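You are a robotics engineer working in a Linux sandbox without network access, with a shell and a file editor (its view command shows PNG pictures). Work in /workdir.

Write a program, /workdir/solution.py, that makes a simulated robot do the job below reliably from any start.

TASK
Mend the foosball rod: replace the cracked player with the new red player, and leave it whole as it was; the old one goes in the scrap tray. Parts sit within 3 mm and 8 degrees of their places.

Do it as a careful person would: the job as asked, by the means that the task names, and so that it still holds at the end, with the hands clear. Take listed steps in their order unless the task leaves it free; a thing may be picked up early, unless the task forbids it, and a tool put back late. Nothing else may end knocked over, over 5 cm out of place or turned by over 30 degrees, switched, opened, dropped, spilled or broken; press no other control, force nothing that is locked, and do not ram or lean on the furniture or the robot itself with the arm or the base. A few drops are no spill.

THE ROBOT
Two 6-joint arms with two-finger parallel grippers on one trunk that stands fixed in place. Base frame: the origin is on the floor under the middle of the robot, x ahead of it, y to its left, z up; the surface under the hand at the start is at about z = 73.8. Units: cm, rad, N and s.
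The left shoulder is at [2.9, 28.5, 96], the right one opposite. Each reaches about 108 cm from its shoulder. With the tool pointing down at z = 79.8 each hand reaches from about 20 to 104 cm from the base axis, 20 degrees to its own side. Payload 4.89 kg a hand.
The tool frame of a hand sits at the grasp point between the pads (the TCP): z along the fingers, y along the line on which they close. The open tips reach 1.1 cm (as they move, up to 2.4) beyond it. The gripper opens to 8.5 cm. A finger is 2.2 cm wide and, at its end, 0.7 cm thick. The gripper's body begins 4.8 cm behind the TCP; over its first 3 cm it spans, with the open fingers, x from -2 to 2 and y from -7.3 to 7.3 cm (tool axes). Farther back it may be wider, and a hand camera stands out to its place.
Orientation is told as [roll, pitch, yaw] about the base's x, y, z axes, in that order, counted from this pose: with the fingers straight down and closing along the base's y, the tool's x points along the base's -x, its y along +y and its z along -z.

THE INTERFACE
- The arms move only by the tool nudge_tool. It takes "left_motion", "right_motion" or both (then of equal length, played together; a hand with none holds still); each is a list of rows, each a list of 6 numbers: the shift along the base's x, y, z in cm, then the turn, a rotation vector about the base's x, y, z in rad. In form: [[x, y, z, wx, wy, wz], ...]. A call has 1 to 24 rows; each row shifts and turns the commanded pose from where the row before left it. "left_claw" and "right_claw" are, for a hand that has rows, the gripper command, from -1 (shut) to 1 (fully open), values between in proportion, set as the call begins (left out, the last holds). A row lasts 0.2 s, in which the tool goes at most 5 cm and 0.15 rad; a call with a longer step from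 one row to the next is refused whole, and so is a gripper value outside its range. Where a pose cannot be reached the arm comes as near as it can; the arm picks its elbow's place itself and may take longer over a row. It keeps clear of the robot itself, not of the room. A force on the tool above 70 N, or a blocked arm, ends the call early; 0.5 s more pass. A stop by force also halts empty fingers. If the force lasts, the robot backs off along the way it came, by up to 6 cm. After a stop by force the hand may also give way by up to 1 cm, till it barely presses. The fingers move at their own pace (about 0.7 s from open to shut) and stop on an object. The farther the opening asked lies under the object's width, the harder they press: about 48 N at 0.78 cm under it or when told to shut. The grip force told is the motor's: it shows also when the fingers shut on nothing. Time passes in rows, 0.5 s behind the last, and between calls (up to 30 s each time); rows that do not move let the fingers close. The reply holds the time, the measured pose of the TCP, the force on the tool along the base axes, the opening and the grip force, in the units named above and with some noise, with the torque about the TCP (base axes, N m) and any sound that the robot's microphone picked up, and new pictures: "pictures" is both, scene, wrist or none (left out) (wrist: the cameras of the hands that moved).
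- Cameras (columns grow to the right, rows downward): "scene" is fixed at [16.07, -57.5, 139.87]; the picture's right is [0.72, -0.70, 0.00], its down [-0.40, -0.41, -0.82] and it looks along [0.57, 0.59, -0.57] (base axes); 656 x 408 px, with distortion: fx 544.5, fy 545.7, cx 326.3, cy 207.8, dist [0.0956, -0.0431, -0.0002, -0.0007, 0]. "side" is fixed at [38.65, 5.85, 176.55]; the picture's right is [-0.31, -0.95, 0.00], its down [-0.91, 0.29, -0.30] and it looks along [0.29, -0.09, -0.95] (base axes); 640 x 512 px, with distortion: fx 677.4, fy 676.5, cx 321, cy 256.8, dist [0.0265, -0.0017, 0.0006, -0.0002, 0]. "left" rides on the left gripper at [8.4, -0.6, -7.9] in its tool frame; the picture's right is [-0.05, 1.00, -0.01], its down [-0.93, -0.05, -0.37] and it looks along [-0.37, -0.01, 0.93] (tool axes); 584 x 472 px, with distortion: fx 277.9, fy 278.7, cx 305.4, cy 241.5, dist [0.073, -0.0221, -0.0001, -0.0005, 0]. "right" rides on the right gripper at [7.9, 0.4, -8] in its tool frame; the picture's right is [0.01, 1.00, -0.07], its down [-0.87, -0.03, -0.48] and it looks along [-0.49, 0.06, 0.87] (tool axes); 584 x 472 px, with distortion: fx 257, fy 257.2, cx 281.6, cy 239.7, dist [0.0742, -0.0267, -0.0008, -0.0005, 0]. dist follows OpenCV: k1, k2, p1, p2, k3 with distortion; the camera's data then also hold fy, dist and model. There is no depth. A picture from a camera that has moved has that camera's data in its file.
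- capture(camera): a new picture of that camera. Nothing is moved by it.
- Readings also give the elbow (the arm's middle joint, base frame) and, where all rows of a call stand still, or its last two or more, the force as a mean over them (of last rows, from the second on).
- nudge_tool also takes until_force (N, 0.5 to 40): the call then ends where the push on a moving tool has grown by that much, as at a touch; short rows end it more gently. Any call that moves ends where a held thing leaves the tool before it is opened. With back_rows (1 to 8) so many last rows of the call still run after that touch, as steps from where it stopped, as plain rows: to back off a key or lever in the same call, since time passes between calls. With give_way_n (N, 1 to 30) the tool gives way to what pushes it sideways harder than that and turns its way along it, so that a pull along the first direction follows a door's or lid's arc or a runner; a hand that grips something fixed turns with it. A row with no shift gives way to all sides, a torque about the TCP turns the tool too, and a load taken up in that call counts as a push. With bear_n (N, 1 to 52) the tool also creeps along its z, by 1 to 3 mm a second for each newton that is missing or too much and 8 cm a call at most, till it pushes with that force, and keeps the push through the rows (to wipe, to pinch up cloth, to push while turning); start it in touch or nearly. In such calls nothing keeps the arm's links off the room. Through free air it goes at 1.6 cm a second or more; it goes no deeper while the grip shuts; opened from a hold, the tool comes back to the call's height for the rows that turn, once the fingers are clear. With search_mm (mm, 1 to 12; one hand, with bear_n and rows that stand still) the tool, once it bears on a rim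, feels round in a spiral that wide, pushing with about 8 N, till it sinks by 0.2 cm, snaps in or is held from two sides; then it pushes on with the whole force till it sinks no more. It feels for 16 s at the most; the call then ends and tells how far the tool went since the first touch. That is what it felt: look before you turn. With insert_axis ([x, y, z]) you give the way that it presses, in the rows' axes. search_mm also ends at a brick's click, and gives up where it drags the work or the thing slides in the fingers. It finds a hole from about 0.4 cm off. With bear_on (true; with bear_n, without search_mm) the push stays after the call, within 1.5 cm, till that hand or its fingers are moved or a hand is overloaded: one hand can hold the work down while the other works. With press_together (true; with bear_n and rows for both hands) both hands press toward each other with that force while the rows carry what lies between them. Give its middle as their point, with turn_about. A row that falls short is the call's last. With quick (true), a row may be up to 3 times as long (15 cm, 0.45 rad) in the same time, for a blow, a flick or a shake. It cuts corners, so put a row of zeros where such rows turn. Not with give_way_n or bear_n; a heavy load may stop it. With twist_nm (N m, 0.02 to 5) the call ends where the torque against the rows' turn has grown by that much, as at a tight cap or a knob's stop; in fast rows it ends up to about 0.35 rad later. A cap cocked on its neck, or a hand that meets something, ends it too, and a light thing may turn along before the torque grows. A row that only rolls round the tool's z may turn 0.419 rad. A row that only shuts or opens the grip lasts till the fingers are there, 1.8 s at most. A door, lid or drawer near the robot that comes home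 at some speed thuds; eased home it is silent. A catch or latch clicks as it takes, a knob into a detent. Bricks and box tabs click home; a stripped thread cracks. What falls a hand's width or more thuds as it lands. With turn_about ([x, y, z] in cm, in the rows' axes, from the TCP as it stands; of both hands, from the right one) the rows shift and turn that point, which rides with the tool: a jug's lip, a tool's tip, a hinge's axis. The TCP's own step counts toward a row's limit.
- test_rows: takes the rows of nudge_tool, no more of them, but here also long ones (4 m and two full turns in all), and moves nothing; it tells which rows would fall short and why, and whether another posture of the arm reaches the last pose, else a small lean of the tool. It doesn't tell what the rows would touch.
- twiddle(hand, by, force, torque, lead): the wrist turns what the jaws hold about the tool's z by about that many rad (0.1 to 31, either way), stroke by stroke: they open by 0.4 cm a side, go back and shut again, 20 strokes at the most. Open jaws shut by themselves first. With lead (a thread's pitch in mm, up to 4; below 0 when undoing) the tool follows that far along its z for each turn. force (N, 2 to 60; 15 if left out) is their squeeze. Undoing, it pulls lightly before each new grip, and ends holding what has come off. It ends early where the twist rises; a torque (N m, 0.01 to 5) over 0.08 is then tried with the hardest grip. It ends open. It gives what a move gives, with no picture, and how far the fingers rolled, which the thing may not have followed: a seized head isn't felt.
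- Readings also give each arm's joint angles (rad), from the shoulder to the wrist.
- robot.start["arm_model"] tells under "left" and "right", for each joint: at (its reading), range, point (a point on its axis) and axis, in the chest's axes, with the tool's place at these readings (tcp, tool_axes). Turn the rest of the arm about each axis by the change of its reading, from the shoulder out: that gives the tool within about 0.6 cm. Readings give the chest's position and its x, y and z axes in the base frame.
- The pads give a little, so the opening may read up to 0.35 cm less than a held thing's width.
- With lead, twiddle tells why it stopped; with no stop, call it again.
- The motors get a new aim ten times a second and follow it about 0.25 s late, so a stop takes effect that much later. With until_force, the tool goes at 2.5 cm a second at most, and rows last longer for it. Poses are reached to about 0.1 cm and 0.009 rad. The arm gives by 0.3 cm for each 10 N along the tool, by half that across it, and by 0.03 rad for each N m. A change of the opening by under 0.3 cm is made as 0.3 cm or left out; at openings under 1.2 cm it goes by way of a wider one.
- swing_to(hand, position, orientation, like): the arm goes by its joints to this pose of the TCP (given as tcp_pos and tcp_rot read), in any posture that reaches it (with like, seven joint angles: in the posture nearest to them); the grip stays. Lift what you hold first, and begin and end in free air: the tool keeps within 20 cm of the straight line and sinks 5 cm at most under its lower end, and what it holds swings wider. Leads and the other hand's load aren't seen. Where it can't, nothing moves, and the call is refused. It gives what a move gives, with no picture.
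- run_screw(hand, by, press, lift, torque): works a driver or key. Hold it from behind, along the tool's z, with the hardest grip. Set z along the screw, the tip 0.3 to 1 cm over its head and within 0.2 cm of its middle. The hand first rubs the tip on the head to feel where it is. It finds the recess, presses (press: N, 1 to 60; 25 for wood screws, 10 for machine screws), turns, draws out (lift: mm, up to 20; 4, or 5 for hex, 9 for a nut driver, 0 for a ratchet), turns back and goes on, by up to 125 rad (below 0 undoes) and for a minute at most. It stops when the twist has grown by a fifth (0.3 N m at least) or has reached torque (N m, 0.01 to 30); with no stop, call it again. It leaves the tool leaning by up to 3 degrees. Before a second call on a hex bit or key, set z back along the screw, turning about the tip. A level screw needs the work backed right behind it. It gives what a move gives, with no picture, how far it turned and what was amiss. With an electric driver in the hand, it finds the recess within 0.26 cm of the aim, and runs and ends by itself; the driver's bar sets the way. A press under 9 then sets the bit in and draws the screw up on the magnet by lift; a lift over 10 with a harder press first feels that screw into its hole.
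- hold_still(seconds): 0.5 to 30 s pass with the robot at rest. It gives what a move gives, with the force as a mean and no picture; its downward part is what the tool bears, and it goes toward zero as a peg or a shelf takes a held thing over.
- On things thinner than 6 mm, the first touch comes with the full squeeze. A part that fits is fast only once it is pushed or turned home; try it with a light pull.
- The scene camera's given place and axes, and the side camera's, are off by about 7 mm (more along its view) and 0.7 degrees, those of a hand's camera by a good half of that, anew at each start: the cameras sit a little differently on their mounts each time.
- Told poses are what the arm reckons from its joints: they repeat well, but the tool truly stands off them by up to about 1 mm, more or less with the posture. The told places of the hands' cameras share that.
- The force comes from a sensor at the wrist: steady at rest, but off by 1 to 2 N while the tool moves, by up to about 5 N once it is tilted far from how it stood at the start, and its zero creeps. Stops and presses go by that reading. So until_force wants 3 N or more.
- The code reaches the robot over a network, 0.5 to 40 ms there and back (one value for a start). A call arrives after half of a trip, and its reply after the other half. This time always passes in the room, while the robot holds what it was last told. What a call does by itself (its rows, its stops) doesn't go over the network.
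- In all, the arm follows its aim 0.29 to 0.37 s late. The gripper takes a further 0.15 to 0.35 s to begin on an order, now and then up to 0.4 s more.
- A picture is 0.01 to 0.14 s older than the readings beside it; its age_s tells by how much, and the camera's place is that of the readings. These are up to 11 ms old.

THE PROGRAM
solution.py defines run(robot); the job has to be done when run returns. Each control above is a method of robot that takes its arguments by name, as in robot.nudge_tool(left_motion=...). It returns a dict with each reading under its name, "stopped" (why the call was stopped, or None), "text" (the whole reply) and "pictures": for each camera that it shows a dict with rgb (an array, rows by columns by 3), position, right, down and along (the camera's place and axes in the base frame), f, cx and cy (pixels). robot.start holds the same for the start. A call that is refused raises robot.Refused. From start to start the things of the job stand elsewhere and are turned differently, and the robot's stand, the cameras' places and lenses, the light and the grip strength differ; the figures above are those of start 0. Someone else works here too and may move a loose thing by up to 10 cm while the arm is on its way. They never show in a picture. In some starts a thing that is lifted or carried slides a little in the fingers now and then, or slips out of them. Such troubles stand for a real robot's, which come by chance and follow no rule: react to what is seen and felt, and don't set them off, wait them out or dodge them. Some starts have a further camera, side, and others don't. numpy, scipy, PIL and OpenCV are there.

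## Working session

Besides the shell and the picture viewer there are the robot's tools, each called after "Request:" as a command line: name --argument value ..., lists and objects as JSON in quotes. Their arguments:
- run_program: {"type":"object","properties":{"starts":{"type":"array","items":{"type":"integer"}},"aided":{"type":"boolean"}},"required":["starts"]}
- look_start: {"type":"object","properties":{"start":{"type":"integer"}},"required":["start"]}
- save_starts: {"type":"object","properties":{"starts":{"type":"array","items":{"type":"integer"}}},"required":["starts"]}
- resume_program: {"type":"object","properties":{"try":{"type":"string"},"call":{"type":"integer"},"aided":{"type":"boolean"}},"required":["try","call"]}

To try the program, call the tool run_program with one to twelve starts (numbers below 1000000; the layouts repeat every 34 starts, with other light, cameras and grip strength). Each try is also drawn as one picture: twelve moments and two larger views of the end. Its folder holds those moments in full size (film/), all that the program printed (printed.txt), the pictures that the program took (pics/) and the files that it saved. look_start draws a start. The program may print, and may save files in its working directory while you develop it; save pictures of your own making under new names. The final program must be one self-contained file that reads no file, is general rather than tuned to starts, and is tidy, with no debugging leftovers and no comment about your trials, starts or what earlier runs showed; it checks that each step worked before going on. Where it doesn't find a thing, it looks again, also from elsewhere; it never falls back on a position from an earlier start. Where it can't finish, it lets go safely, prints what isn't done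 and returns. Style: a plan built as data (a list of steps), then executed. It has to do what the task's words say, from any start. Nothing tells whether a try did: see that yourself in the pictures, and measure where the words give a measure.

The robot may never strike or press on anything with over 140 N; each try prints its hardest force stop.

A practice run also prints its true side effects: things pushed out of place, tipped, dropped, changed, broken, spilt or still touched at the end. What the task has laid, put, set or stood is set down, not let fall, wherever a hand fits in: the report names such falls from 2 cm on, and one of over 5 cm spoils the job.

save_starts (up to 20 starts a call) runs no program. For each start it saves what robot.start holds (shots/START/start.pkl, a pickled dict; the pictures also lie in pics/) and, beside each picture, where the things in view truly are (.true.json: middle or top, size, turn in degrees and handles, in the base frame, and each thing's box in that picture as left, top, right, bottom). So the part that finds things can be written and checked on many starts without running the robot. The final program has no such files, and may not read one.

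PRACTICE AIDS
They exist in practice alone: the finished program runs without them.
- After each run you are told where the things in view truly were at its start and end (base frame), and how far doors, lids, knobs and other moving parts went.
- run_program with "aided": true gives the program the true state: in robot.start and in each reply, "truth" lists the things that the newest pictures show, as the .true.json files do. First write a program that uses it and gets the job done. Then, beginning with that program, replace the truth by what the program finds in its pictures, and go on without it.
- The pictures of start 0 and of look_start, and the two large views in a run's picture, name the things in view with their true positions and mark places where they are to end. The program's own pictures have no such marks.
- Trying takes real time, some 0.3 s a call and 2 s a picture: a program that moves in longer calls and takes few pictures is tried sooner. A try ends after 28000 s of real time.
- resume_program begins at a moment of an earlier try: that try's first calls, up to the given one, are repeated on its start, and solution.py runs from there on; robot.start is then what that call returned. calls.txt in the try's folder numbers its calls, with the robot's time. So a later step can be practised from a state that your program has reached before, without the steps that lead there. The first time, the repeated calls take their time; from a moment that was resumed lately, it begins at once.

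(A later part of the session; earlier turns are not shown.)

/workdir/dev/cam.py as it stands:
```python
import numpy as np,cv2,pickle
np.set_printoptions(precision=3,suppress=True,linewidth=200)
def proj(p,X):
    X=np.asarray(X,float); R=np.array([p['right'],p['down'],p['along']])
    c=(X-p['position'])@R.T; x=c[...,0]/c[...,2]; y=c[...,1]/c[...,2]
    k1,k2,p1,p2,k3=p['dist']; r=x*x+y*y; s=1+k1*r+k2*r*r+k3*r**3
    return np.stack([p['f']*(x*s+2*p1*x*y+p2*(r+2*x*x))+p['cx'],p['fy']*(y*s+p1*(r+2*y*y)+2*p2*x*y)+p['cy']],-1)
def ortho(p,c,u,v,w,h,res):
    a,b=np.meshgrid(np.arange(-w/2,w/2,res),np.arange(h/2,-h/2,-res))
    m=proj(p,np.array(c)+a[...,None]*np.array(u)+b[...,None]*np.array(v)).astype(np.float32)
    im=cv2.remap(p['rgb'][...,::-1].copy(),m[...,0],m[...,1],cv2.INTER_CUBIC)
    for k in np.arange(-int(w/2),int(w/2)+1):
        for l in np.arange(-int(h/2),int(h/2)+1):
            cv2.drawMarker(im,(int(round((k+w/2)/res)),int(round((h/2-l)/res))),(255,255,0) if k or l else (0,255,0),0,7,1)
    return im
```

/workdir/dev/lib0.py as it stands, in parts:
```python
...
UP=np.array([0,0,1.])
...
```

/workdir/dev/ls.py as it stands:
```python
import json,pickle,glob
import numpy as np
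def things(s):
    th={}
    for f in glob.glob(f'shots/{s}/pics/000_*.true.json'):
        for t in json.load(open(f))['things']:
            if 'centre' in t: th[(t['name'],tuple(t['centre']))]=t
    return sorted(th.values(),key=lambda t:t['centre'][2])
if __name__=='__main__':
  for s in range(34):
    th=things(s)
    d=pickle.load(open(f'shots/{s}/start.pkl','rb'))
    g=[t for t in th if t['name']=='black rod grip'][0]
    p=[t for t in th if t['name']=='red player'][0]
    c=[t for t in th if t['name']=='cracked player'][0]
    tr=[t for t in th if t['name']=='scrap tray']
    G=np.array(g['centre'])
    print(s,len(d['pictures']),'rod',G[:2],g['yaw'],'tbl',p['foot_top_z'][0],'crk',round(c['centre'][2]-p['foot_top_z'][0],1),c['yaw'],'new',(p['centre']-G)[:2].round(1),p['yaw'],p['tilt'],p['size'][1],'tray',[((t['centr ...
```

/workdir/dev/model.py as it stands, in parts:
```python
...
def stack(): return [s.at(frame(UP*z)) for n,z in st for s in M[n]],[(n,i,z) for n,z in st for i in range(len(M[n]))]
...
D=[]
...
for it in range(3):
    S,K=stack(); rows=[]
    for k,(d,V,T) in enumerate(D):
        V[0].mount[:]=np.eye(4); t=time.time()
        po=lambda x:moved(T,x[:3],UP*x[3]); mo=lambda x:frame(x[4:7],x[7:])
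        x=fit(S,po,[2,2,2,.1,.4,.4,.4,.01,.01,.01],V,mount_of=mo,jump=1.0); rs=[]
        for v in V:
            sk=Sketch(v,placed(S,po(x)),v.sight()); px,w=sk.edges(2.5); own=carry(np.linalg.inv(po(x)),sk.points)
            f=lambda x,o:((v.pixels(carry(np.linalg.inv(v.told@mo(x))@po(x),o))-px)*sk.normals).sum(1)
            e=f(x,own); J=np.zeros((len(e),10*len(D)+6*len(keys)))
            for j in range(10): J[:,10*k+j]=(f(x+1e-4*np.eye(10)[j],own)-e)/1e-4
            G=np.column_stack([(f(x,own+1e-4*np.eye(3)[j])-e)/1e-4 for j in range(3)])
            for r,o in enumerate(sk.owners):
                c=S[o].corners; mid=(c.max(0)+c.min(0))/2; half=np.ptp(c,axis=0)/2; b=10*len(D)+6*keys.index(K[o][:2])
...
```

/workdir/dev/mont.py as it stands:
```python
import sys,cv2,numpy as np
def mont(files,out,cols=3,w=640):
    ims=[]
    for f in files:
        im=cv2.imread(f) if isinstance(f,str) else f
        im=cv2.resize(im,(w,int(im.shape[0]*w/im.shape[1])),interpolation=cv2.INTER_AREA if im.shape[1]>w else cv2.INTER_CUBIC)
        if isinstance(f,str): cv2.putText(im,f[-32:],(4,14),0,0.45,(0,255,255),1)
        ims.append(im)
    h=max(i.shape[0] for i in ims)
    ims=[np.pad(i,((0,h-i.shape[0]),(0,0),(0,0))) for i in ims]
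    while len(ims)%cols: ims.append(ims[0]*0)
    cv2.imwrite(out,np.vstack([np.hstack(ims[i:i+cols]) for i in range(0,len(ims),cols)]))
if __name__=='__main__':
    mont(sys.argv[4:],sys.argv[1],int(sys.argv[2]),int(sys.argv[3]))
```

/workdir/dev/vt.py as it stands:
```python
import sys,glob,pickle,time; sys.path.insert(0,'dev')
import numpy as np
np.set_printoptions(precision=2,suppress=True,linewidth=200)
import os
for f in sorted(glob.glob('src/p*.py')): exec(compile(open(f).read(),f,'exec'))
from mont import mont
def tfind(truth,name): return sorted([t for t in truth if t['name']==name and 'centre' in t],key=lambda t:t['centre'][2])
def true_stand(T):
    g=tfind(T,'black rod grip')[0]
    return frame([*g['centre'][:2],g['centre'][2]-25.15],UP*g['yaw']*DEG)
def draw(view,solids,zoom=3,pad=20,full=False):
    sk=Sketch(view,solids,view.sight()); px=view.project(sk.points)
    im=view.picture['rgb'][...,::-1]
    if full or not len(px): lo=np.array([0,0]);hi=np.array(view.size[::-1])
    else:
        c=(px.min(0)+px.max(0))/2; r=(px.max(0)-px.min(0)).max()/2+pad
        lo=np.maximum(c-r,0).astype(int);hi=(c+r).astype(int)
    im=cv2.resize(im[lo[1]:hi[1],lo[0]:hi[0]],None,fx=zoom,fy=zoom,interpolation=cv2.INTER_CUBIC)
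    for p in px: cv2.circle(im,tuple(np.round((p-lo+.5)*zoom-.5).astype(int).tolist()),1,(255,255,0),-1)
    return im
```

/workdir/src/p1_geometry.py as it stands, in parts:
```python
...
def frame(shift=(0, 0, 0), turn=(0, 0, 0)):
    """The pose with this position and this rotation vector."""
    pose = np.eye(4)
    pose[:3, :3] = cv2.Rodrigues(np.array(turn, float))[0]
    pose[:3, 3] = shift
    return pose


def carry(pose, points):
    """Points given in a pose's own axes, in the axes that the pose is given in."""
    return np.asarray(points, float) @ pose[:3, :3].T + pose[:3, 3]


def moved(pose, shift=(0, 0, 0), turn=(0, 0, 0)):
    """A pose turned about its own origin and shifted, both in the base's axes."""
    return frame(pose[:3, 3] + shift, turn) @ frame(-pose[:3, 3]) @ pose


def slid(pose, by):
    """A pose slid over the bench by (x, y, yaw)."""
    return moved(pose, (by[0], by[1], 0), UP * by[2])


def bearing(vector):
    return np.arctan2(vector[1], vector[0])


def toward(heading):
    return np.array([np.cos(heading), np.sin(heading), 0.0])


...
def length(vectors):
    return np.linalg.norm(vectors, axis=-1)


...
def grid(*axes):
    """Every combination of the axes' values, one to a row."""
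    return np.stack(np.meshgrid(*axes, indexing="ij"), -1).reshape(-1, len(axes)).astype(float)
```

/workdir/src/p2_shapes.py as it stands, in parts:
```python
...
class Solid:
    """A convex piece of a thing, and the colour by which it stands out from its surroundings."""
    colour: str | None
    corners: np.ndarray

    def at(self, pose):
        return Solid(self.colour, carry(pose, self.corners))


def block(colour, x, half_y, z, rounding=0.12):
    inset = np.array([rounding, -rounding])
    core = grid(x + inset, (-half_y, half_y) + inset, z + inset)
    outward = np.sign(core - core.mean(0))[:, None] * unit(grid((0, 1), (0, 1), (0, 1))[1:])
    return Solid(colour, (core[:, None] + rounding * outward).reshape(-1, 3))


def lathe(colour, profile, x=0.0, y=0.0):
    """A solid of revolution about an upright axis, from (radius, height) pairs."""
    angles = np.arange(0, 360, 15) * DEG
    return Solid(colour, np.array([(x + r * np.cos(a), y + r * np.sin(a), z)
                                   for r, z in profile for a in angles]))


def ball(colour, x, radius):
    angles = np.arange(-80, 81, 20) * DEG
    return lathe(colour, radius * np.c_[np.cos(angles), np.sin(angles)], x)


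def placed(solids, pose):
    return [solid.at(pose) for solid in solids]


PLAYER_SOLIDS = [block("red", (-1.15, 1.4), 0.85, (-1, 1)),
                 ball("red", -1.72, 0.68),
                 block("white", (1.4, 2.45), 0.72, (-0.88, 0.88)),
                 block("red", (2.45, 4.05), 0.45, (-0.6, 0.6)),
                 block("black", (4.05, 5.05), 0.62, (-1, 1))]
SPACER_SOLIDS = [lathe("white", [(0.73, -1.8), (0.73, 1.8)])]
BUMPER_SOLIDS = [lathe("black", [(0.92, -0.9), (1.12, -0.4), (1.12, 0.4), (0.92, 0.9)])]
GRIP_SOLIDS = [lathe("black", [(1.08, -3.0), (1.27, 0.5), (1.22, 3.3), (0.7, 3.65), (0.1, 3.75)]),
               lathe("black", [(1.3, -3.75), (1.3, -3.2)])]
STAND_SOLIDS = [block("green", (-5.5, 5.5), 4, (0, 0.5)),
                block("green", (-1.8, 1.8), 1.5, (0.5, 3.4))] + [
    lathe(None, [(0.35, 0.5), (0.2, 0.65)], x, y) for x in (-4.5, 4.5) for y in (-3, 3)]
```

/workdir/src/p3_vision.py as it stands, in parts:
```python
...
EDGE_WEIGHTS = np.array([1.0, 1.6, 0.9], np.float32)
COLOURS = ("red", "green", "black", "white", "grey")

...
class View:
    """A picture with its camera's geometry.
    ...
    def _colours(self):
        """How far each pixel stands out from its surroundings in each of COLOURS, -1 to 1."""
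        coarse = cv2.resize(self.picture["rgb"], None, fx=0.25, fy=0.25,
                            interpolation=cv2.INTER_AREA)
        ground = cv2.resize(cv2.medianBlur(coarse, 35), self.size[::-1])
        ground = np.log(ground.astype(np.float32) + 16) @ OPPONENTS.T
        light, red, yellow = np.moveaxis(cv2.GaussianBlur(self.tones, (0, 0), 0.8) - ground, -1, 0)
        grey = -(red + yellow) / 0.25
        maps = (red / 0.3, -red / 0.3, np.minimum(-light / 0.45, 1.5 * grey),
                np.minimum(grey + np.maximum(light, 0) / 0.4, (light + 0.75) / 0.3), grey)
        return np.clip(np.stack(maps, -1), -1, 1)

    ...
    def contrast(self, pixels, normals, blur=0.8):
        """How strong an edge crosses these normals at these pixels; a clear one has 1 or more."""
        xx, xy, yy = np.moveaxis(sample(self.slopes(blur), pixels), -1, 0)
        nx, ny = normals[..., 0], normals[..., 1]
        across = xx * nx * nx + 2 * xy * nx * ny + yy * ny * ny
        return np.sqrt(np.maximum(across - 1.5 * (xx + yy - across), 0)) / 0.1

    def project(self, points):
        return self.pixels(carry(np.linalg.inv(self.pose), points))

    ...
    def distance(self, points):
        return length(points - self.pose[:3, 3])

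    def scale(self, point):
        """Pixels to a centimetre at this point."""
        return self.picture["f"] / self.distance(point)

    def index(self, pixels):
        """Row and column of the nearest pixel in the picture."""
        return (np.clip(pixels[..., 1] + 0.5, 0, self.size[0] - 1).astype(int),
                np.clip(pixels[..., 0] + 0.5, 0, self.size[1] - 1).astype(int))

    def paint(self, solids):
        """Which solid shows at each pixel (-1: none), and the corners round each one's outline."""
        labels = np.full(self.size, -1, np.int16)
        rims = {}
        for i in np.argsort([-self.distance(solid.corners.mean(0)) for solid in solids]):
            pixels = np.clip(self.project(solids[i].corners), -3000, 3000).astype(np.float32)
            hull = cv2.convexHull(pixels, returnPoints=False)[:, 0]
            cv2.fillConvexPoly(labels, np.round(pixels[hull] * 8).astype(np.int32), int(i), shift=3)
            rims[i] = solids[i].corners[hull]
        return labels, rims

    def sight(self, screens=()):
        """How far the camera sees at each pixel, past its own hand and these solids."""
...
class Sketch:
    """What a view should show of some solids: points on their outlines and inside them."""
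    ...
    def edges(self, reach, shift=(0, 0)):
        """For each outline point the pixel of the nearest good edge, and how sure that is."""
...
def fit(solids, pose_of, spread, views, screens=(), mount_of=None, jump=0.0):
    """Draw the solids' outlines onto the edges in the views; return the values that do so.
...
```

View /workdir/v/a.jpg

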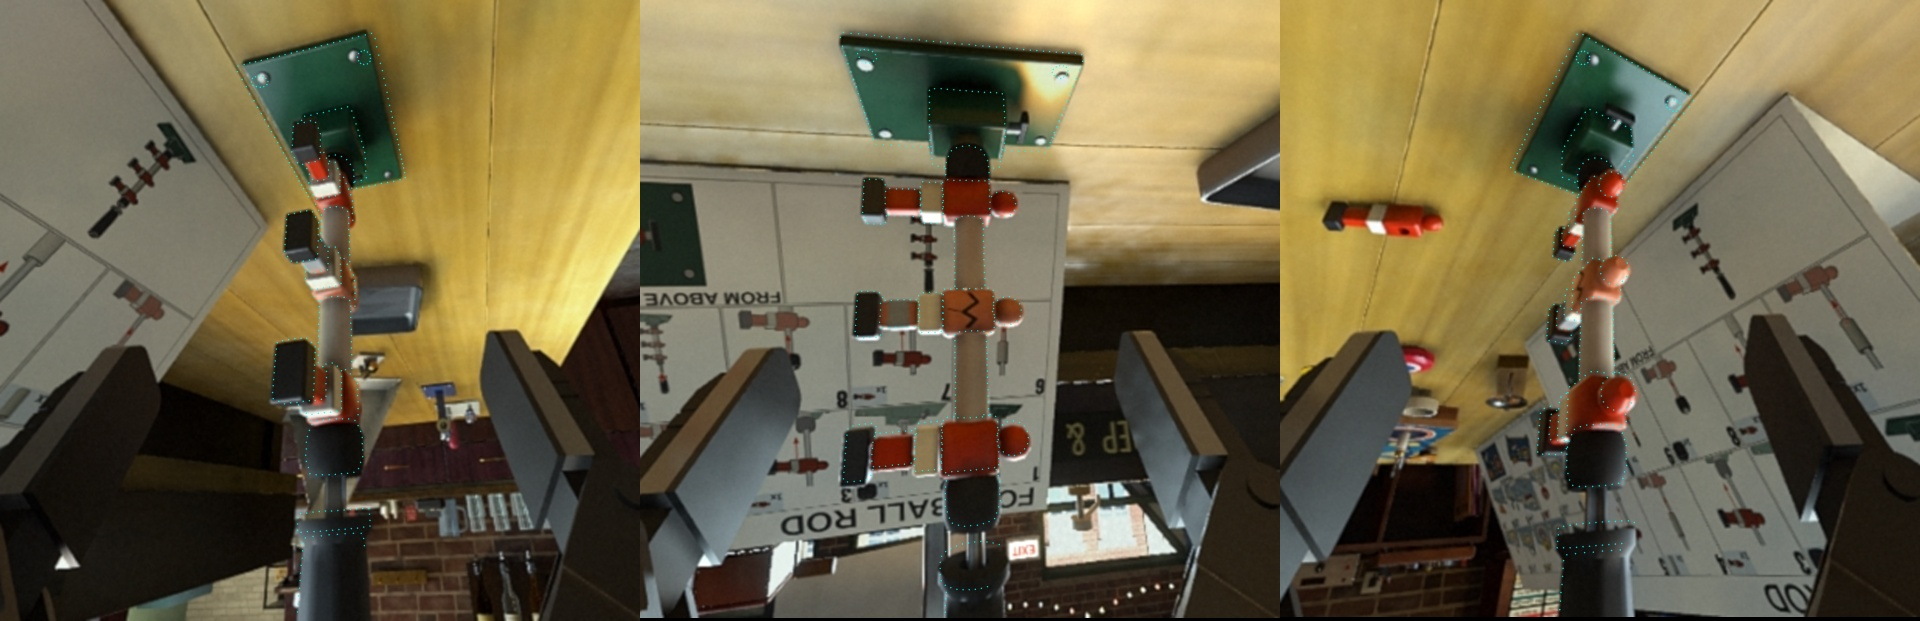

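```bash
cd /workdir; python3 - <<'E'
import re
s=open('src/p2_shapes.py').read()
i=s.index('PLAYER_SOLIDS')
s=s[:i]+'''PLAYER_SOLIDS = [block("red", (-1.05, 1.3), 0.8, (-1, 1)),
                 ball("red", -1.75, 0.68),
                 block("white", (1.3, 2.35), 0.73, (-0.85, 0.85)),
                 block("red", (2.35, 4.05), 0.44, (-0.6, 0.6)),
                 block("black", (4.05, 5.0), 0.58, (-1, 1))]
SPACER_SOLIDS = [lathe("white", [(0.74, -1.8), (0.74, 1.8)])]
BUMPER_SOLIDS = [lathe("black", [(0.92, -0.9), (1.12, -0.4), (1.12, 0.4), (0.92, 0.9)])]
GRIP_SOLIDS = [lathe("black", [(1.08, -3.0), (1.27, 0.5), (1.22, 3.3), (0.7, 3.65), (0.1, 3.75)]),
               lathe("black", [(1.3, -3.75), (1.3, -3.2)])]
STAND_SOLIDS = [block("green", (-5.5, 5.5), 3.55, (0, 0.6)),
                block("green", (-1.9, 1.9), 1.6, (0.6, 3.3))] + [
    lathe(None, [(0.33, 0.6), (0.2, 0.75)], x, y) for x in (-4.5, 4.5) for y in (-2.6, 2.6)]
'''
open('src/p2_shapes.py','w').write(s)
E
cat >> dev/model.py <<'E'
from cam import ortho
d,V,T=D[4]
V[0].mount[:]=np.eye(4); T=po(fit(S,po,[2,2,2,.1,.4,.4,.4,.01,.01,.01],V,mount_of=mo,jump=1.0))
def cp(v):
    p=dict(v.picture); Q=v.pose; p.update(position=Q[:3,3],right=Q[:3,0],down=Q[:3,1],along=Q[:3,2]); return p
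ims=[ortho(cp(V[3]),T[:3,3]+UP*.6,T[:3,0],T[:3,1],16,12,.025)]
t=tfind(V[1].picture['truth'],'scrap tray')[0]; u=toward(t['yaw']*DEG)
for k in(0,2): ims.append(ortho(cp(V[k]),np.array(t['centre'])+UP*1.4,u,np.cross(UP,u),16,12,.025))
d,V,T=D[0]
t=tfind(sum([v.picture['truth'] for v in V],[]),'foosball leaflet'); print(t[:1])
u=toward(-99*DEG); v=np.cross(UP,u); w=v*np.sin(.52)+UP*np.cos(.52)
B=[ortho(cp(V[k]),np.array([85.3,-20.9,87.0]),u,w,48,36,.05) for k in(0,1)]
cv2.imwrite('v/a.jpg',np.vstack([np.hstack(ims),np.hstack(B)]))
E
python3 dev/model.py | tail -24
```

```text
start3 [0.1  0.06 0.01] -0.1 [-0.29  0.22  0.32] [-0.05  0.1  -0.28] [0.25 0.25 0.5  0.5  0.5  0.25] 0.8
start0 [0.08 0.   0.03] -0.1 [ 0.27 -0.01  1.09] [0.54 0.37 0.04] [0.5  0.5  0.25 0.5  0.5  0.5 ] 0.6
start12 [0.06 0.13 0.02] 0.31 [-0.06  0.09 -0.03] [-0.36  0.22 -0.24] [0.25 0.25 0.25 0.25 0.25 0.25] 0.6
start13 [ 0.1  -0.04  0.02] -0.83 [-0.21  0.18  0.52] [ 0.27 -0.02  0.22] [0.5 0.5 0.5 0.5 0.5 0.5] 0.6
start18 [-0.02  0.02  0.03] -0.27 [ 0.57  0.17 -0.51] [-0.32 -0.05 -0.37] [0.5  0.5  0.25 0.5  0.25 0.5 ] 0.5
start2 [ 0.05  0.06 -0.04] -0.51 [-0.11  0.21  0.06] [-0.16  0.34  0.18] [0.25 0.25 0.25 0.25 0.5  0.25] 0.6
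start22 [-0.02 -0.08  0.07] -0.07 [ 0.29  0.18 -0.04] [-0.03  0.26 -0.25] [0.25 0.25 0.5  0.5  0.5  0.5 ] 0.6
start26 [0.09 0.01 0.06] -0.6 [-0.21  0.13 -0.07] [0.17 0.04 0.23] [0.25 0.25 0.5  0.25 0.5  0.5 ] 0.5
start3 [ 0.1   0.04 -0.03] -0.19 [-0.3   0.2   0.39] [-0.05  0.1  -0.3 ] [0.25 0.25 0.25 0.25 0.25 0.25] 0.5
stand 0 [-5.45 -3.46 -0.01] [5.43 3.47 0.56]
stand 1 [-1.9  -1.58  0.63] [1.93 1.58 3.19]
stand 2 [-4.93 -2.85  0.68] [-4.27 -2.26  0.81]
stand 3 [-4.95  2.31  0.73] [-4.29  2.89  0.75]
stand 4 [ 4.26 -2.84  0.69] [ 4.94 -2.23  0.84]
stand 5 [4.12 2.35 0.66] [4.88 2.99 0.75]
player 0 [-1.02 -0.77 -0.97] [1.25 0.78 0.97]
player 1 [-2.45 -0.66 -0.67] [-1.09  0.66  0.67]
player 2 [ 1.3  -0.73 -0.84] [2.32 0.73 0.84]
player 3 [ 2.36 -0.44 -0.57] [4.01 0.44 0.57]
player 4 [ 4.06 -0.57 -0.98] [4.97 0.57 0.98]
spacer 0 [-0.72 -0.78 -1.8 ] [0.72 0.77 1.8 ]
bumper 0 [-1.11 -1.15 -0.9 ] [1.11 1.15 0.9 ]
grip 0 [-1.23 -1.29 -3.  ] [1.23 1.29 3.75]
grip 1 [-1.29 -1.34 -3.75] [ 1.29  1.34 -3.2 ]Traceback (most recent call last):
  File "/workdir/dev/model.py", line 46, in <module>
    t=tfind(V[1].picture['truth'],'scrap tray')[0]; u=toward(t['yaw']*DEG)
      ~~~~~~~~~~~~~~~~~~~~~~~~~~~~~~~~~~~~~~~~~^^^
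IndexError: list index out of range
```

View /workdir/v/a.jpg

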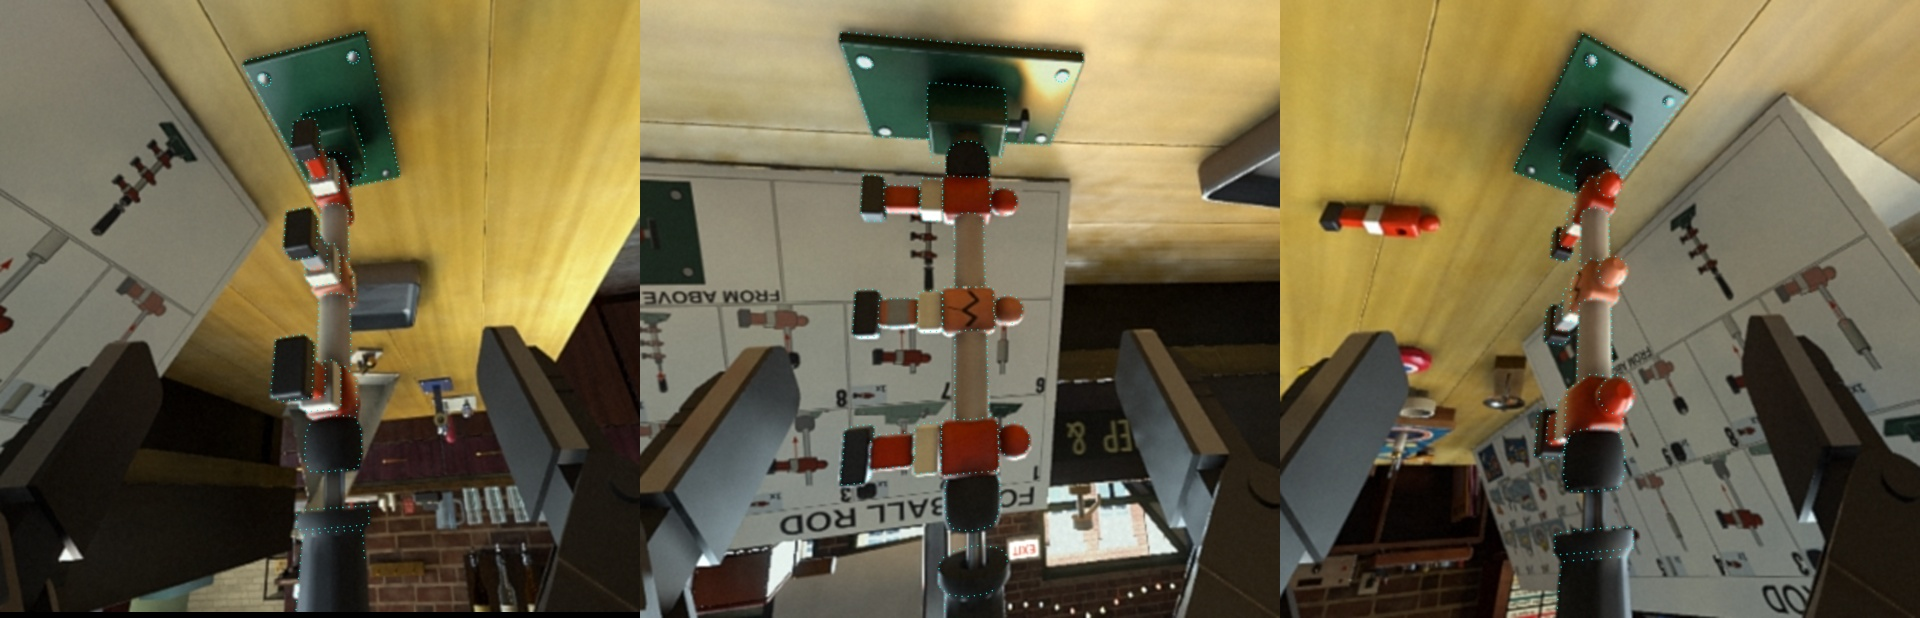

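```bash
cd /workdir; python3 - <<'E'
s=open('src/p2_shapes.py').read()
s=s.replace('(-5.5, 5.5), 3.55, (0, 0.6))','(-5.48, 5.48), 3.48, (0, 0.6))').replace('(0.6, 3.3))]','(0.6, 3.25))]').replace('[(0.33, 0.6), (0.2, 0.75)], x, y) for x in (-4.5, 4.5)','[(0.32, 0.65), (0.2, 0.8)], x, y) for x in (-4.6, 4.6)').replace('(0.74, -1.8), (0.74, 1.8)','(0.75, -1.8), (0.75, 1.8)')
open('src/p2_shapes.py','w').write(s)
s=open('dev/model.py').read()
i=s.index('keys=[');j=s.index('from cam import')
s=s[:i]+'''S,K=stack()
for k,(d,V,T) in enumerate(D):
    po=lambda x:moved(T,x[:3],UP*x[3]); T0=T.copy()
    for it in range(4):
        m0=V[0].mount.copy(); mo=lambda x:m0@frame(x[4:7],x[7:])
        T=po(fit(S,po,[2,2,2,.1,.4,.4,.4,.01,.01,.01],V,mount_of=mo,jump=1.0))
        m=V[0].mount; r=[]
        for v in V:
            sk=Sketch(v,placed(S,T),v.sight()); px,w=sk.edges(2.5); e=((v.project(sk.points)-px)*sk.normals).sum(1); r.append((w*np.minimum(abs(e),1.5)).sum()/w.sum())
        if it in(0,3) or k==0: print(d[9:],T[:3,3]-T0[:3,3],m[:3,3],Rotation.from_matrix(m[:3,:3]).as_rotvec()/DEG,np.array(r))
mo=lambda x:frame(x[4:7],x[7:])
'''+s[j:].replace("V[1].picture['truth']","sum([v.picture['truth'] for v in V],[])")
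open('dev/model2.py','w').write(s)
E
python3 dev/model2.py
```

```text
start0 [0.08 0.03 0.03] [0.27 0.06 1.03] [0.62 0.41 0.05] [0.6  0.51 0.46 0.65 0.7  0.59]
start0 [0.08 0.01 0.05] [ 0.25 -0.1   1.14] [0.37 0.38 0.05] [0.55 0.48 0.42 0.57 0.67 0.52]
start0 [0.08 0.01 0.05] [ 0.25 -0.1   1.14] [0.37 0.38 0.06] [0.55 0.49 0.43 0.57 0.67 0.51]
start0 [0.08 0.01 0.05] [ 0.25 -0.1   1.14] [0.37 0.38 0.06] [0.55 0.49 0.42 0.57 0.67 0.52]
start12 [0.06 0.13 0.01] [-0.07  0.07 -0.05] [-0.38  0.23 -0.25] [0.4  0.41 0.43 0.44 0.51 0.45]
start12 [0.06 0.13 0.01] [-0.07  0.07 -0.05] [-0.38  0.23 -0.25] [0.41 0.41 0.43 0.44 0.51 0.45]
start13 [ 0.1  -0.03  0.05] [-0.21  0.2   0.48] [ 0.29 -0.01  0.22] [0.59 0.51 0.59 0.67 0.68 0.66]
start13 [ 0.1  -0.03  0.04] [-0.22  0.21  0.49] [0.31 0.   0.23] [0.6  0.51 0.58 0.67 0.69 0.67]
start18 [-0.02  0.03  0.01] [ 0.56  0.14 -0.51] [-0.35 -0.04 -0.38] [0.58 0.52 0.52 0.55 0.54 0.54]
start18 [-0.02  0.03  0.01] [ 0.56  0.13 -0.51] [-0.36 -0.04 -0.37] [0.59 0.51 0.51 0.54 0.55 0.55]
start2 [ 0.05  0.06 -0.05] [-0.1   0.17  0.02] [-0.2   0.32  0.19] [0.44 0.44 0.48 0.41 0.57 0.43]
start2 [ 0.05  0.06 -0.05] [-0.1   0.17  0.02] [-0.2   0.33  0.19] [0.44 0.45 0.47 0.42 0.58 0.43]
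start22 [-0.02 -0.07  0.06] [ 0.28  0.15 -0.06] [-0.06  0.28 -0.28] [0.46 0.45 0.51 0.51 0.58 0.53]
start22 [-0.02 -0.06  0.06] [ 0.29  0.15 -0.06] [-0.06  0.28 -0.29] [0.47 0.45 0.51 0.51 0.58 0.52]
start26 [0.1  0.02 0.05] [-0.22  0.12 -0.11] [0.17 0.05 0.22] [0.49 0.46 0.47 0.52 0.61 0.59]
start26 [0.1  0.02 0.06] [-0.22  0.13 -0.11] [0.2  0.05 0.22] [0.47 0.46 0.48 0.52 0.6  0.59]
start3 [ 0.1   0.05 -0.04] [-0.3   0.17  0.37] [-0.09  0.11 -0.3 ] [0.42 0.42 0.51 0.45 0.54 0.46]
start3 [ 0.1   0.05 -0.04] [-0.31  0.18  0.37] [-0.08  0.12 -0.29] [0.42 0.42 0.51 0.45 0.54 0.47]
[{'name': 'foosball leaflet', 'centre': [85.3, -20.9, 87.0], 'size': [42.0, 19.3, 26.5], 'yaw': -99.0, 'tilt': 0, 'foot_top_z': [73.8, 100.3]}]
```

View /workdir/v/a.jpg

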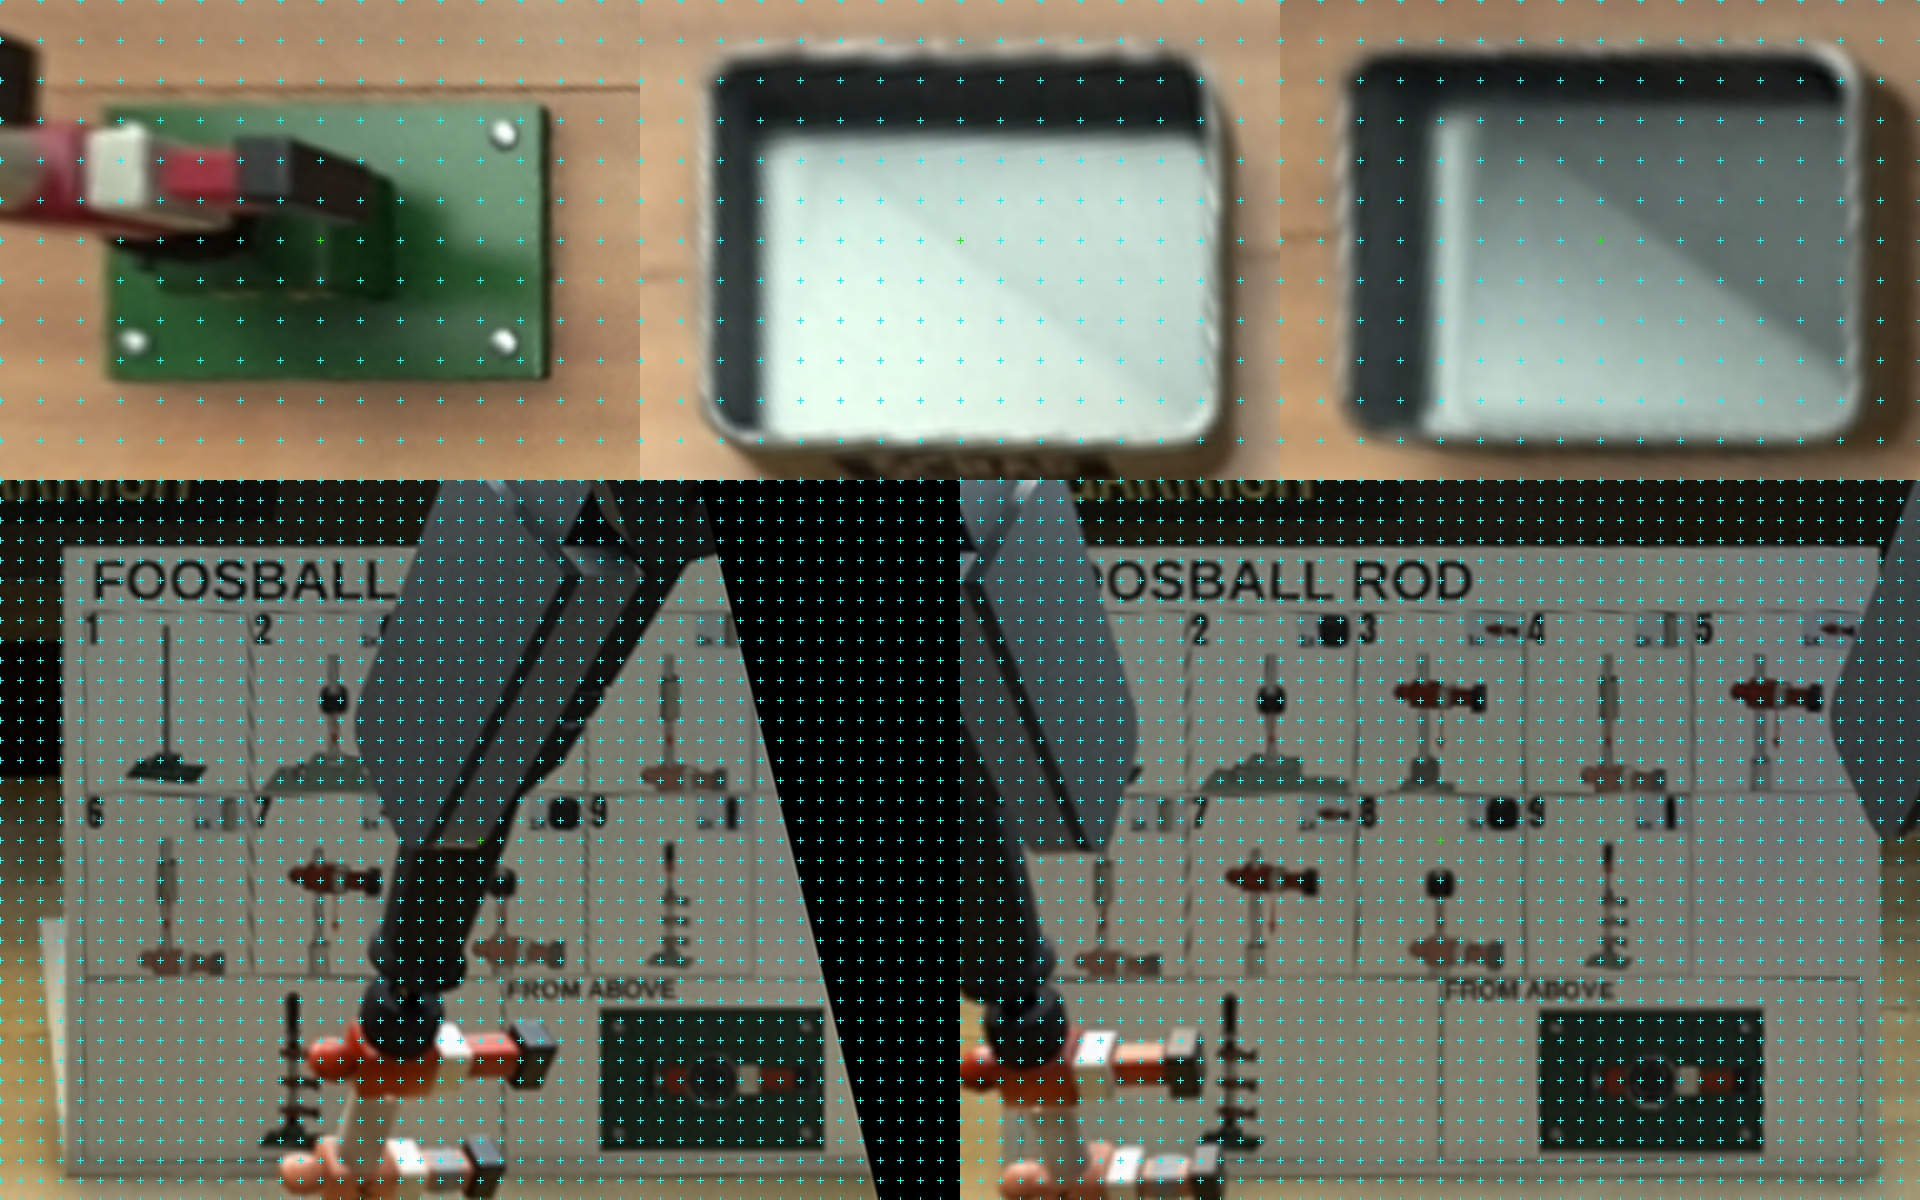

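```bash
cd /workdir; python3 - <<'E'
s=open('src/p2_shapes.py').read()
i=s.index('def placed')
s=s[:i]+'''def placed(solids, pose):
    return [solid.at(pose) for solid in solids]


def player_solids(shirt):
    return [block(shirt, (-1.05, 1.3), 0.8, (-1, 1)),
            ball(shirt, -1.77, 0.68),
            block("white", (1.3, 2.35), 0.73, (-0.85, 0.85)),
            block(shirt, (2.35, 4.05), 0.44, (-0.6, 0.6)),
            block("black", (4.05, 5.0), 0.58, (-1, 1))]


@dataclass(eq=False)
class Kind:
    """A kind of part. Its origin is the middle of its bore, z the bore, x toward a player's feet."""
    solids: list
    width: float                 # between the jaws
    hold_at: float               # height over the origin at which the jaws take it
    bite: float                  # how far the finger tips reach past that point
    round: bool = True
    press_fit: bool = False      # closed at the top, and pushed onto the rod's end

    def __post_init__(self):
        self.corners = np.vstack([solid.corners for solid in self.solids])
        self.low, self.high = self.corners.min(0), self.corners.max(0)
        self.middle = (self.low + self.high) / 2

    def resting(self, pose, level):
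        """The pose raised or lowered until the part rests on this level."""
        return moved(pose, UP * (level - carry(pose, self.corners)[:, 2].min()))

    def faces(self):
        """The ways it can lie: upright, then on its side."""
        return [frame(), frame(turn=(0, QUARTER, 0) if self.round else (QUARTER, 0, 0))]


PLAYER = Kind(player_solids("red"), 1.7, 0.0, 0.7, round=False)
CRACKED = Kind(player_solids(None), 1.7, 0.0, 0.7, round=False)
SPACER = Kind([lathe("white", [(0.75, -1.8), (0.75, 1.8)])], 1.48, 0.3, 1.2)
BUMPER = Kind([lathe("black", [(0.93, -0.9), (1.13, -0.4), (1.13, 0.4), (0.93, 0.9)])],
              2.26, 0.0, 0.7)
GRIP = Kind([lathe("black", [(1.08, -3.0), (1.27, 0.5), (1.22, 3.3), (0.7, 3.65), (0.1, 3.75)]),
             lathe("black", [(1.3, -3.75), (1.3, -3.2)])], 2.54, 1.3, 1.5, press_fit=True)

# The stand's origin is on the bench under the rod; x points as the players' feet, y to the back.
STAND = [block("green", (-5.48, 5.48), 3.48, (0, 0.6)),
         block("green", (-1.9, 1.9), 1.6, (0.6, 3.25))]
STAND += [lathe(None, [(0.32, 0.65), (0.2, 0.8)], x, y) for x in (-4.6, 4.6) for y in (-2.6, 2.6)]
ROD_TOP, ROD_WIDTH = 24.4, 0.8
STACK = {"lower bumper": (BUMPER, 4.3), "bottom player": (PLAYER, 6.18),
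         "lower spacer": (SPACER, 8.97), "cracked player": (CRACKED, 11.75),
         "spacer": (SPACER, 14.55), "top player": (PLAYER, 17.34),
         "bumper": (BUMPER, 19.24), "grip": (GRIP, 25.15)}
WHOLE_ROD = STAND + [solid for kind, seat in STACK.values()
                     for solid in placed(kind.solids, frame(UP * seat))]

TRAY_HALF, TRAY_RIM, TRAY_FLOOR = np.array([6.5, 5.0]), 2.8, 0.35
TRAY = [Solid("grey", np.vstack([lathe(None, [(0.8, 0.1), (1.0, TRAY_RIM)], x, y).corners
                                 for x, y in grid((-1, 1), (-1, 1)) * (TRAY_HALF - 1)]))]

# The leaflet's origin is the middle of its front edge. It leans back, and bears a dark panel.
LEAFLET_LEAN = frame(UP * 0.15, (62 * DEG, 0, 0))
LEAFLET = placed([Solid(None, grid((-21, 21), np.linspace(0, 29.7, 7), (0,))),
                  Solid("dark", grid((4.8, 15.5), (1.35, 8.1), (0,)), printed=True)], LEAFLET_LEAN)


'''
s=s.replace('''    corners: np.ndarray

    def at(self, pose):
        return Solid(self.colour, carry(pose, self.corners))''','''    corners: np.ndarray
    printed: bool = False        # lies on another solid's face

    def at(self, pose):
        return Solid(self.colour, carry(pose, self.corners), self.printed)''')
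open('src/p2_shapes.py','w').write(s)
s=open('src/p3_vision.py').read()
s=s.replace('''        for i in np.argsort([-self.distance(solid.corners.mean(0)) for solid in solids]):
''','''        for i in np.argsort([0 if solid.printed else -self.distance(solid.corners.mean(0))
                             for solid in solids]):
''').replace('"white", "grey")','"white", "grey", "dark")').replace('''(light + 0.75) / 0.3), grey)''','''(light + 0.75) / 0.3),
                grey, -light / 0.45)''')
s+='''def slide_points(points, pose, slides):
    """Where points of a thing at this pose come to by each slide (x, y, yaw)."""
    x, y, z = (np.asarray(points) - pose[:3, 3]).T
    dx, dy, yaw = slides.T[..., None]
    cos, sin = np.cos(yaw), np.sin(yaw)
    return np.stack([cos * x - sin * y + dx, sin * x + cos * y + dy, z + 0 * yaw], -1) + pose[:3, 3]


def rate_colours(solids, pose, slides, views, sights):
    """A quick rating of each slide of a thing, by its colours alone."""
    total, weight = 0.0, 0.2
    patches = {}
    for solid in placed(solids, pose):
        if solid.colour:
            middle, reach = solid.corners.mean(0), np.ptp(solid.corners, axis=0)
            spokes = solid.corners[::-(-len(solid.corners) // 7)] - middle
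            patches.setdefault(solid.colour, []).extend(
                middle + 0.6 * spokes if reach.max() > 3 else [middle])
    for view, sight in zip(views, sights):
        for colour, points in patches.items():
            points = slide_points(points, pose, slides)
            at = view.index(view.project(points))
            shown = sight[at] > view.distance(points)
            total += (view.colours[(*at, COLOURS.index(colour))] * shown).mean(1) / len(patches)
            weight += shown.mean(1) / len(patches)
    return total / weight


def rate(solids, pose, slides, views, sights, blur=0.0):
    """How well each slide of a thing matches the views' edges and colours, at best 1."""
    total, weight = np.zeros(len(slides)), 0.0
    for view, sight in zip(views, sights):
        sketch = Sketch(view, placed(solids, pose), sight)
        if sketch.share:
            pixels = view.project(slide_points(sketch.points, pose, slides))
            softness = max(blur * view.scale(pose[:3, 3]), 0.8)
            edges = np.tanh(view.contrast(pixels, sketch.normals, softness)).mean(1)
            colours = [view.colours[(*view.index(view.project(slide_points(points, pose, slides))),
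                                     COLOURS.index(colour))].mean(1)
                       for colour, points in sketch.patches.items() if points]
            total += sketch.share * (edges + sum(colours) / max(len(colours), 1)) / 2
            weight += sketch.share
    return total / max(weight, 0.75)


def locate(solids, poses, slides, views, screens=(), step=0.6, tries=5):
    """Find a thing among the given slides of the given poses, which lie `step` cm apart.

    Returns the best pose and its rating.
    """
    sights = [view.sight(screens) for view in views]
    found = []
    for start in poses:
        rough = rate_colours(solids, start, slides, views, sights)
        for _ in range(tries):
            spot = slides[rough.argmax()]
            near = length(slides[:, :2] - spot[:2]) < 3 * step
            yaws = [near & (slides[:, 2] == yaw) for yaw in np.unique(slides[near, 2])]
            guesses = [slid(start, slides[same][rough[same].argmax()]) for same in yaws]
            rough[near] -= 2
            for pitch, twist, keep in ((1, 0, 2), (0.6, 5, 1), (0.3, 2.5, 1), (0.12, 1, 1)):
                around = grid(*[np.arange(-3, 4) * pitch * step] * 2,
                              np.unique(np.arange(-2, 3) * twist * DEG * (len(yaws) > 1)))
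                ratings = [rate(solids, guess, around, views, sights, 0.6 * pitch * step)
                           for guess in guesses]
                best = np.argsort([-rating.max() for rating in ratings])[:keep]
                guesses = [slid(guesses[i], around[ratings[i].argmax()]) for i in best]
            found.append((guesses[0], ratings[0].max()))
    return max(found, key=lambda item: item[1])


def settle(solids, pose, views, screens=(), leeway=0.3):
    """Refine the pose of a thing that rests on the bench. Returns it with its rating."""
    pose = slid(pose, fit(solids, lambda by: slid(pose, by), (leeway, leeway, 0.1), views, screens))
    sights = [view.sight(screens) for view in views]
    return pose, rate(solids, pose, np.zeros((1, 3)), views, sights)[0]


'''
open('src/p3_vision.py','w').write(s)
E
cat >> dev/vt.py <<'E'
def hand(p):
    P,R=p['tcp']; g=p['gap']/2
    S=np.array([(x,s*y,z,r) for s in(1,-1) for x,y,z,r in[(0,g+.5,.3,1.3),(0,g+.8,-1.5,1.5),(0,g+1.8,-3.5,2),(0,5.5,-6,2),(0,2.5,-5,2)]])
    return np.c_[S[:,:3]@R.T+P,S[:,3]]
def err(A,B,per=360): return np.r_[A[:3,3]-B[:3,3],((bearing(A[:3,0])-bearing(B[:3,0]))/DEG+per/2)%per-per/2]
E
cat > dev/t1.py <<'E'
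exec(open('dev/vt.py').read())
from ls import things
for s in range(int(sys.argv[1]),34,2):
    d=pickle.load(open(f'shots/{s}/start.pkl','rb')); T=true_stand(things(s)); o=[]; t=time.time()
    for c,p in d['pictures'].items():
        h=()
        if c in('left','right'): p['tcp']=(np.array(d[c+'_tcp_pos']),np.diag([-1.,1,-1]));p['gap']=8.5;h=hand(p)
        P,sc=locate(WHOLE_ROD,[frame(UP*74)],grid(np.arange(45,106,1.2),np.arange(-60,61,1.2),np.arange(-150,-29,20)*DEG),[View(p,None,h)],step=1.2,tries=4)
        e=err(P,T); o.append('%s %.2f %4.1f %3d'%(c[:2],sc,length(e[:2]),e[3]))
    print(s,' | '.join(o),round(time.time()-t,1))
E
export OMP_NUM_THREADS=1 OPENBLAS_NUM_THREADS=1; (python3 dev/t1.py 0 & python3 dev/t1.py 1; wait) | sort -n
```

```text
0 sc 0.70  1.3   2 | ri 0.73  0.5   0 | le 0.46 32.6 -21 | si 0.43 46.1   7 3.9
1 sc 0.73  0.3   2 | ri 0.32 28.9 -24 | le 0.69  0.3   1 | si 0.32 41.1   2 3.4
2 sc 0.83  1.8  -2 | ri 0.54  0.2   0 | le 0.44  1.9   0 | si 0.78  1.1   0 3.5
3 sc 0.57  2.9  18 | ri 0.33 35.1  -5 | le 0.35  0.7  66 | si 0.75  0.1   0 3.3
4 sc 0.79  1.4   0 | ri 0.69  0.6   0 | le 0.73  0.6  -1 | si 0.82  0.9   0 3.3
5 sc 0.86  0.3   2 | ri 0.85  0.8   0 | le 0.55  0.8   2 | si 0.86  0.2   1 3.3
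6 sc 0.74  2.7   1 | ri 0.37  0.9  -1 | le 0.72 74.5 -24 | si 0.72  1.1   0 3.1
7 sc 0.83  1.3   1 | ri 0.55  0.9   2 | le 0.78  0.6  -1 | si 0.82  0.1   0 3.4
8 sc 0.86  1.5   0 | ri 0.68 79.2 -25 | le 0.69  0.8   0 | si 0.80  0.1  -1 3.0
9 sc 0.66  1.2   1 | ri 0.40  1.0   2 | le 0.61  1.2   3 | si 0.38 65.2  29 3.3
10 sc 0.82  0.2  -1 | ri 0.69  0.4   0 | le 0.38 37.9 -45 | si 0.84  1.3   0 3.2
11 sc 0.66  0.8   1 | ri 0.40 68.7  -3 | le 0.38 75.2 -42 | si 0.80  1.1   0 3.1
12 sc 0.66  1.1   1 | ri 0.51  0.7   0 | le 0.28 40.3  84 | si 0.77  1.3   0 3.3
13 sc 0.80  0.6   0 | ri 0.29 42.0  59 | le 0.77  1.3  -2 | si 0.80  1.0   0 3.2
14 sc 0.80  1.0   0 | ri 0.63  0.3   1 | le 0.63  0.7  -1 | si 0.75  0.5  -1 3.1
15 sc 0.65  0.4   0 | ri 0.32 62.3 -78 | le 0.28 76.6  46 | si 0.74  0.3   0 3.1
16 sc 0.68  1.3   1 | ri 0.35  0.5   4 | le 0.47 74.2 -22 | si 0.29 37.2   3 2.9
17 sc 0.79  2.5   0 | ri 0.89  0.3   0 | le 0.70  0.6   0 | si 0.82  0.7   0 3.1
18 sc 0.63  1.9   2 | ri 0.35 25.7 -71 | le 0.31 45.9  23 | si 0.71  0.4   1 2.9
19 sc 0.77  0.4   1 | ri 0.64  1.0   1 | le 0.48  1.4   7 | si 0.63  3.1   1 3.2
20 sc 0.70  2.1   0 | ri 0.64  0.8   2 | le 0.55  1.8  12 | si 0.88  0.1   0 3.1
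21 sc 0.50  2.2   8 | ri 0.37 32.7  70 | le 0.46  0.4   1 | si 0.46 53.4  49 3.0
22 sc 0.82  0.5   0 | ri 0.21 27.4  10 | le 0.40 78.5 -45 | si 0.78  0.5   0 3.1
23 sc 0.74  1.7   2 | ri 0.54  0.3   2 | le 0.35  1.0   2 | si 0.33 26.6  60 3.2
24 sc 0.80  1.7  -3 | ri 0.55 87.3   1 | le 0.34  0.2 -53 | si 0.38 47.0 -12 3.4
25 sc 0.70  2.3   7 | ri 0.64  1.7   2 | le 0.65  1.2   0 | si 0.80  0.5   0 3.2
26 sc 0.79  1.0   2 | ri 0.75  0.4   0 | le 0.60  0.6  -1 | si 0.79  0.7  -1 3.6
27 sc 0.80  1.3   2 | ri 0.42  0.9   0 | le 0.60  0.9   0 | si 0.40  1.7  78 3.4
28 sc 0.31 74.8  20 | ri 0.50  0.4   1 | le 0.57  1.8   1 | si 0.34 38.5  11 3.3
29 sc 0.79  2.2   1 | ri 0.73  0.4   2 | le 0.58  0.3   0 | si 0.79  0.4   2 3.3
30 sc 0.85  2.3   1 | ri 0.78  0.8   0 | le 0.60  0.9   0 | si 0.87  0.8   0 3.4
31 sc 0.35 74.1  13 | ri 0.26 28.1 -67 | le 0.26 74.1 -26 | si 0.69  0.1   0 3.4
32 sc 0.74  1.9   3 | ri 0.62 74.4  36 | le 0.70  1.2   1 | si 0.85  0.9   0 3.0
33 sc 0.70  1.6   0 | ri 0.77  0.3   0 | le 0.32 47.1  75 | si 0.85  0.4   0 3.4
```

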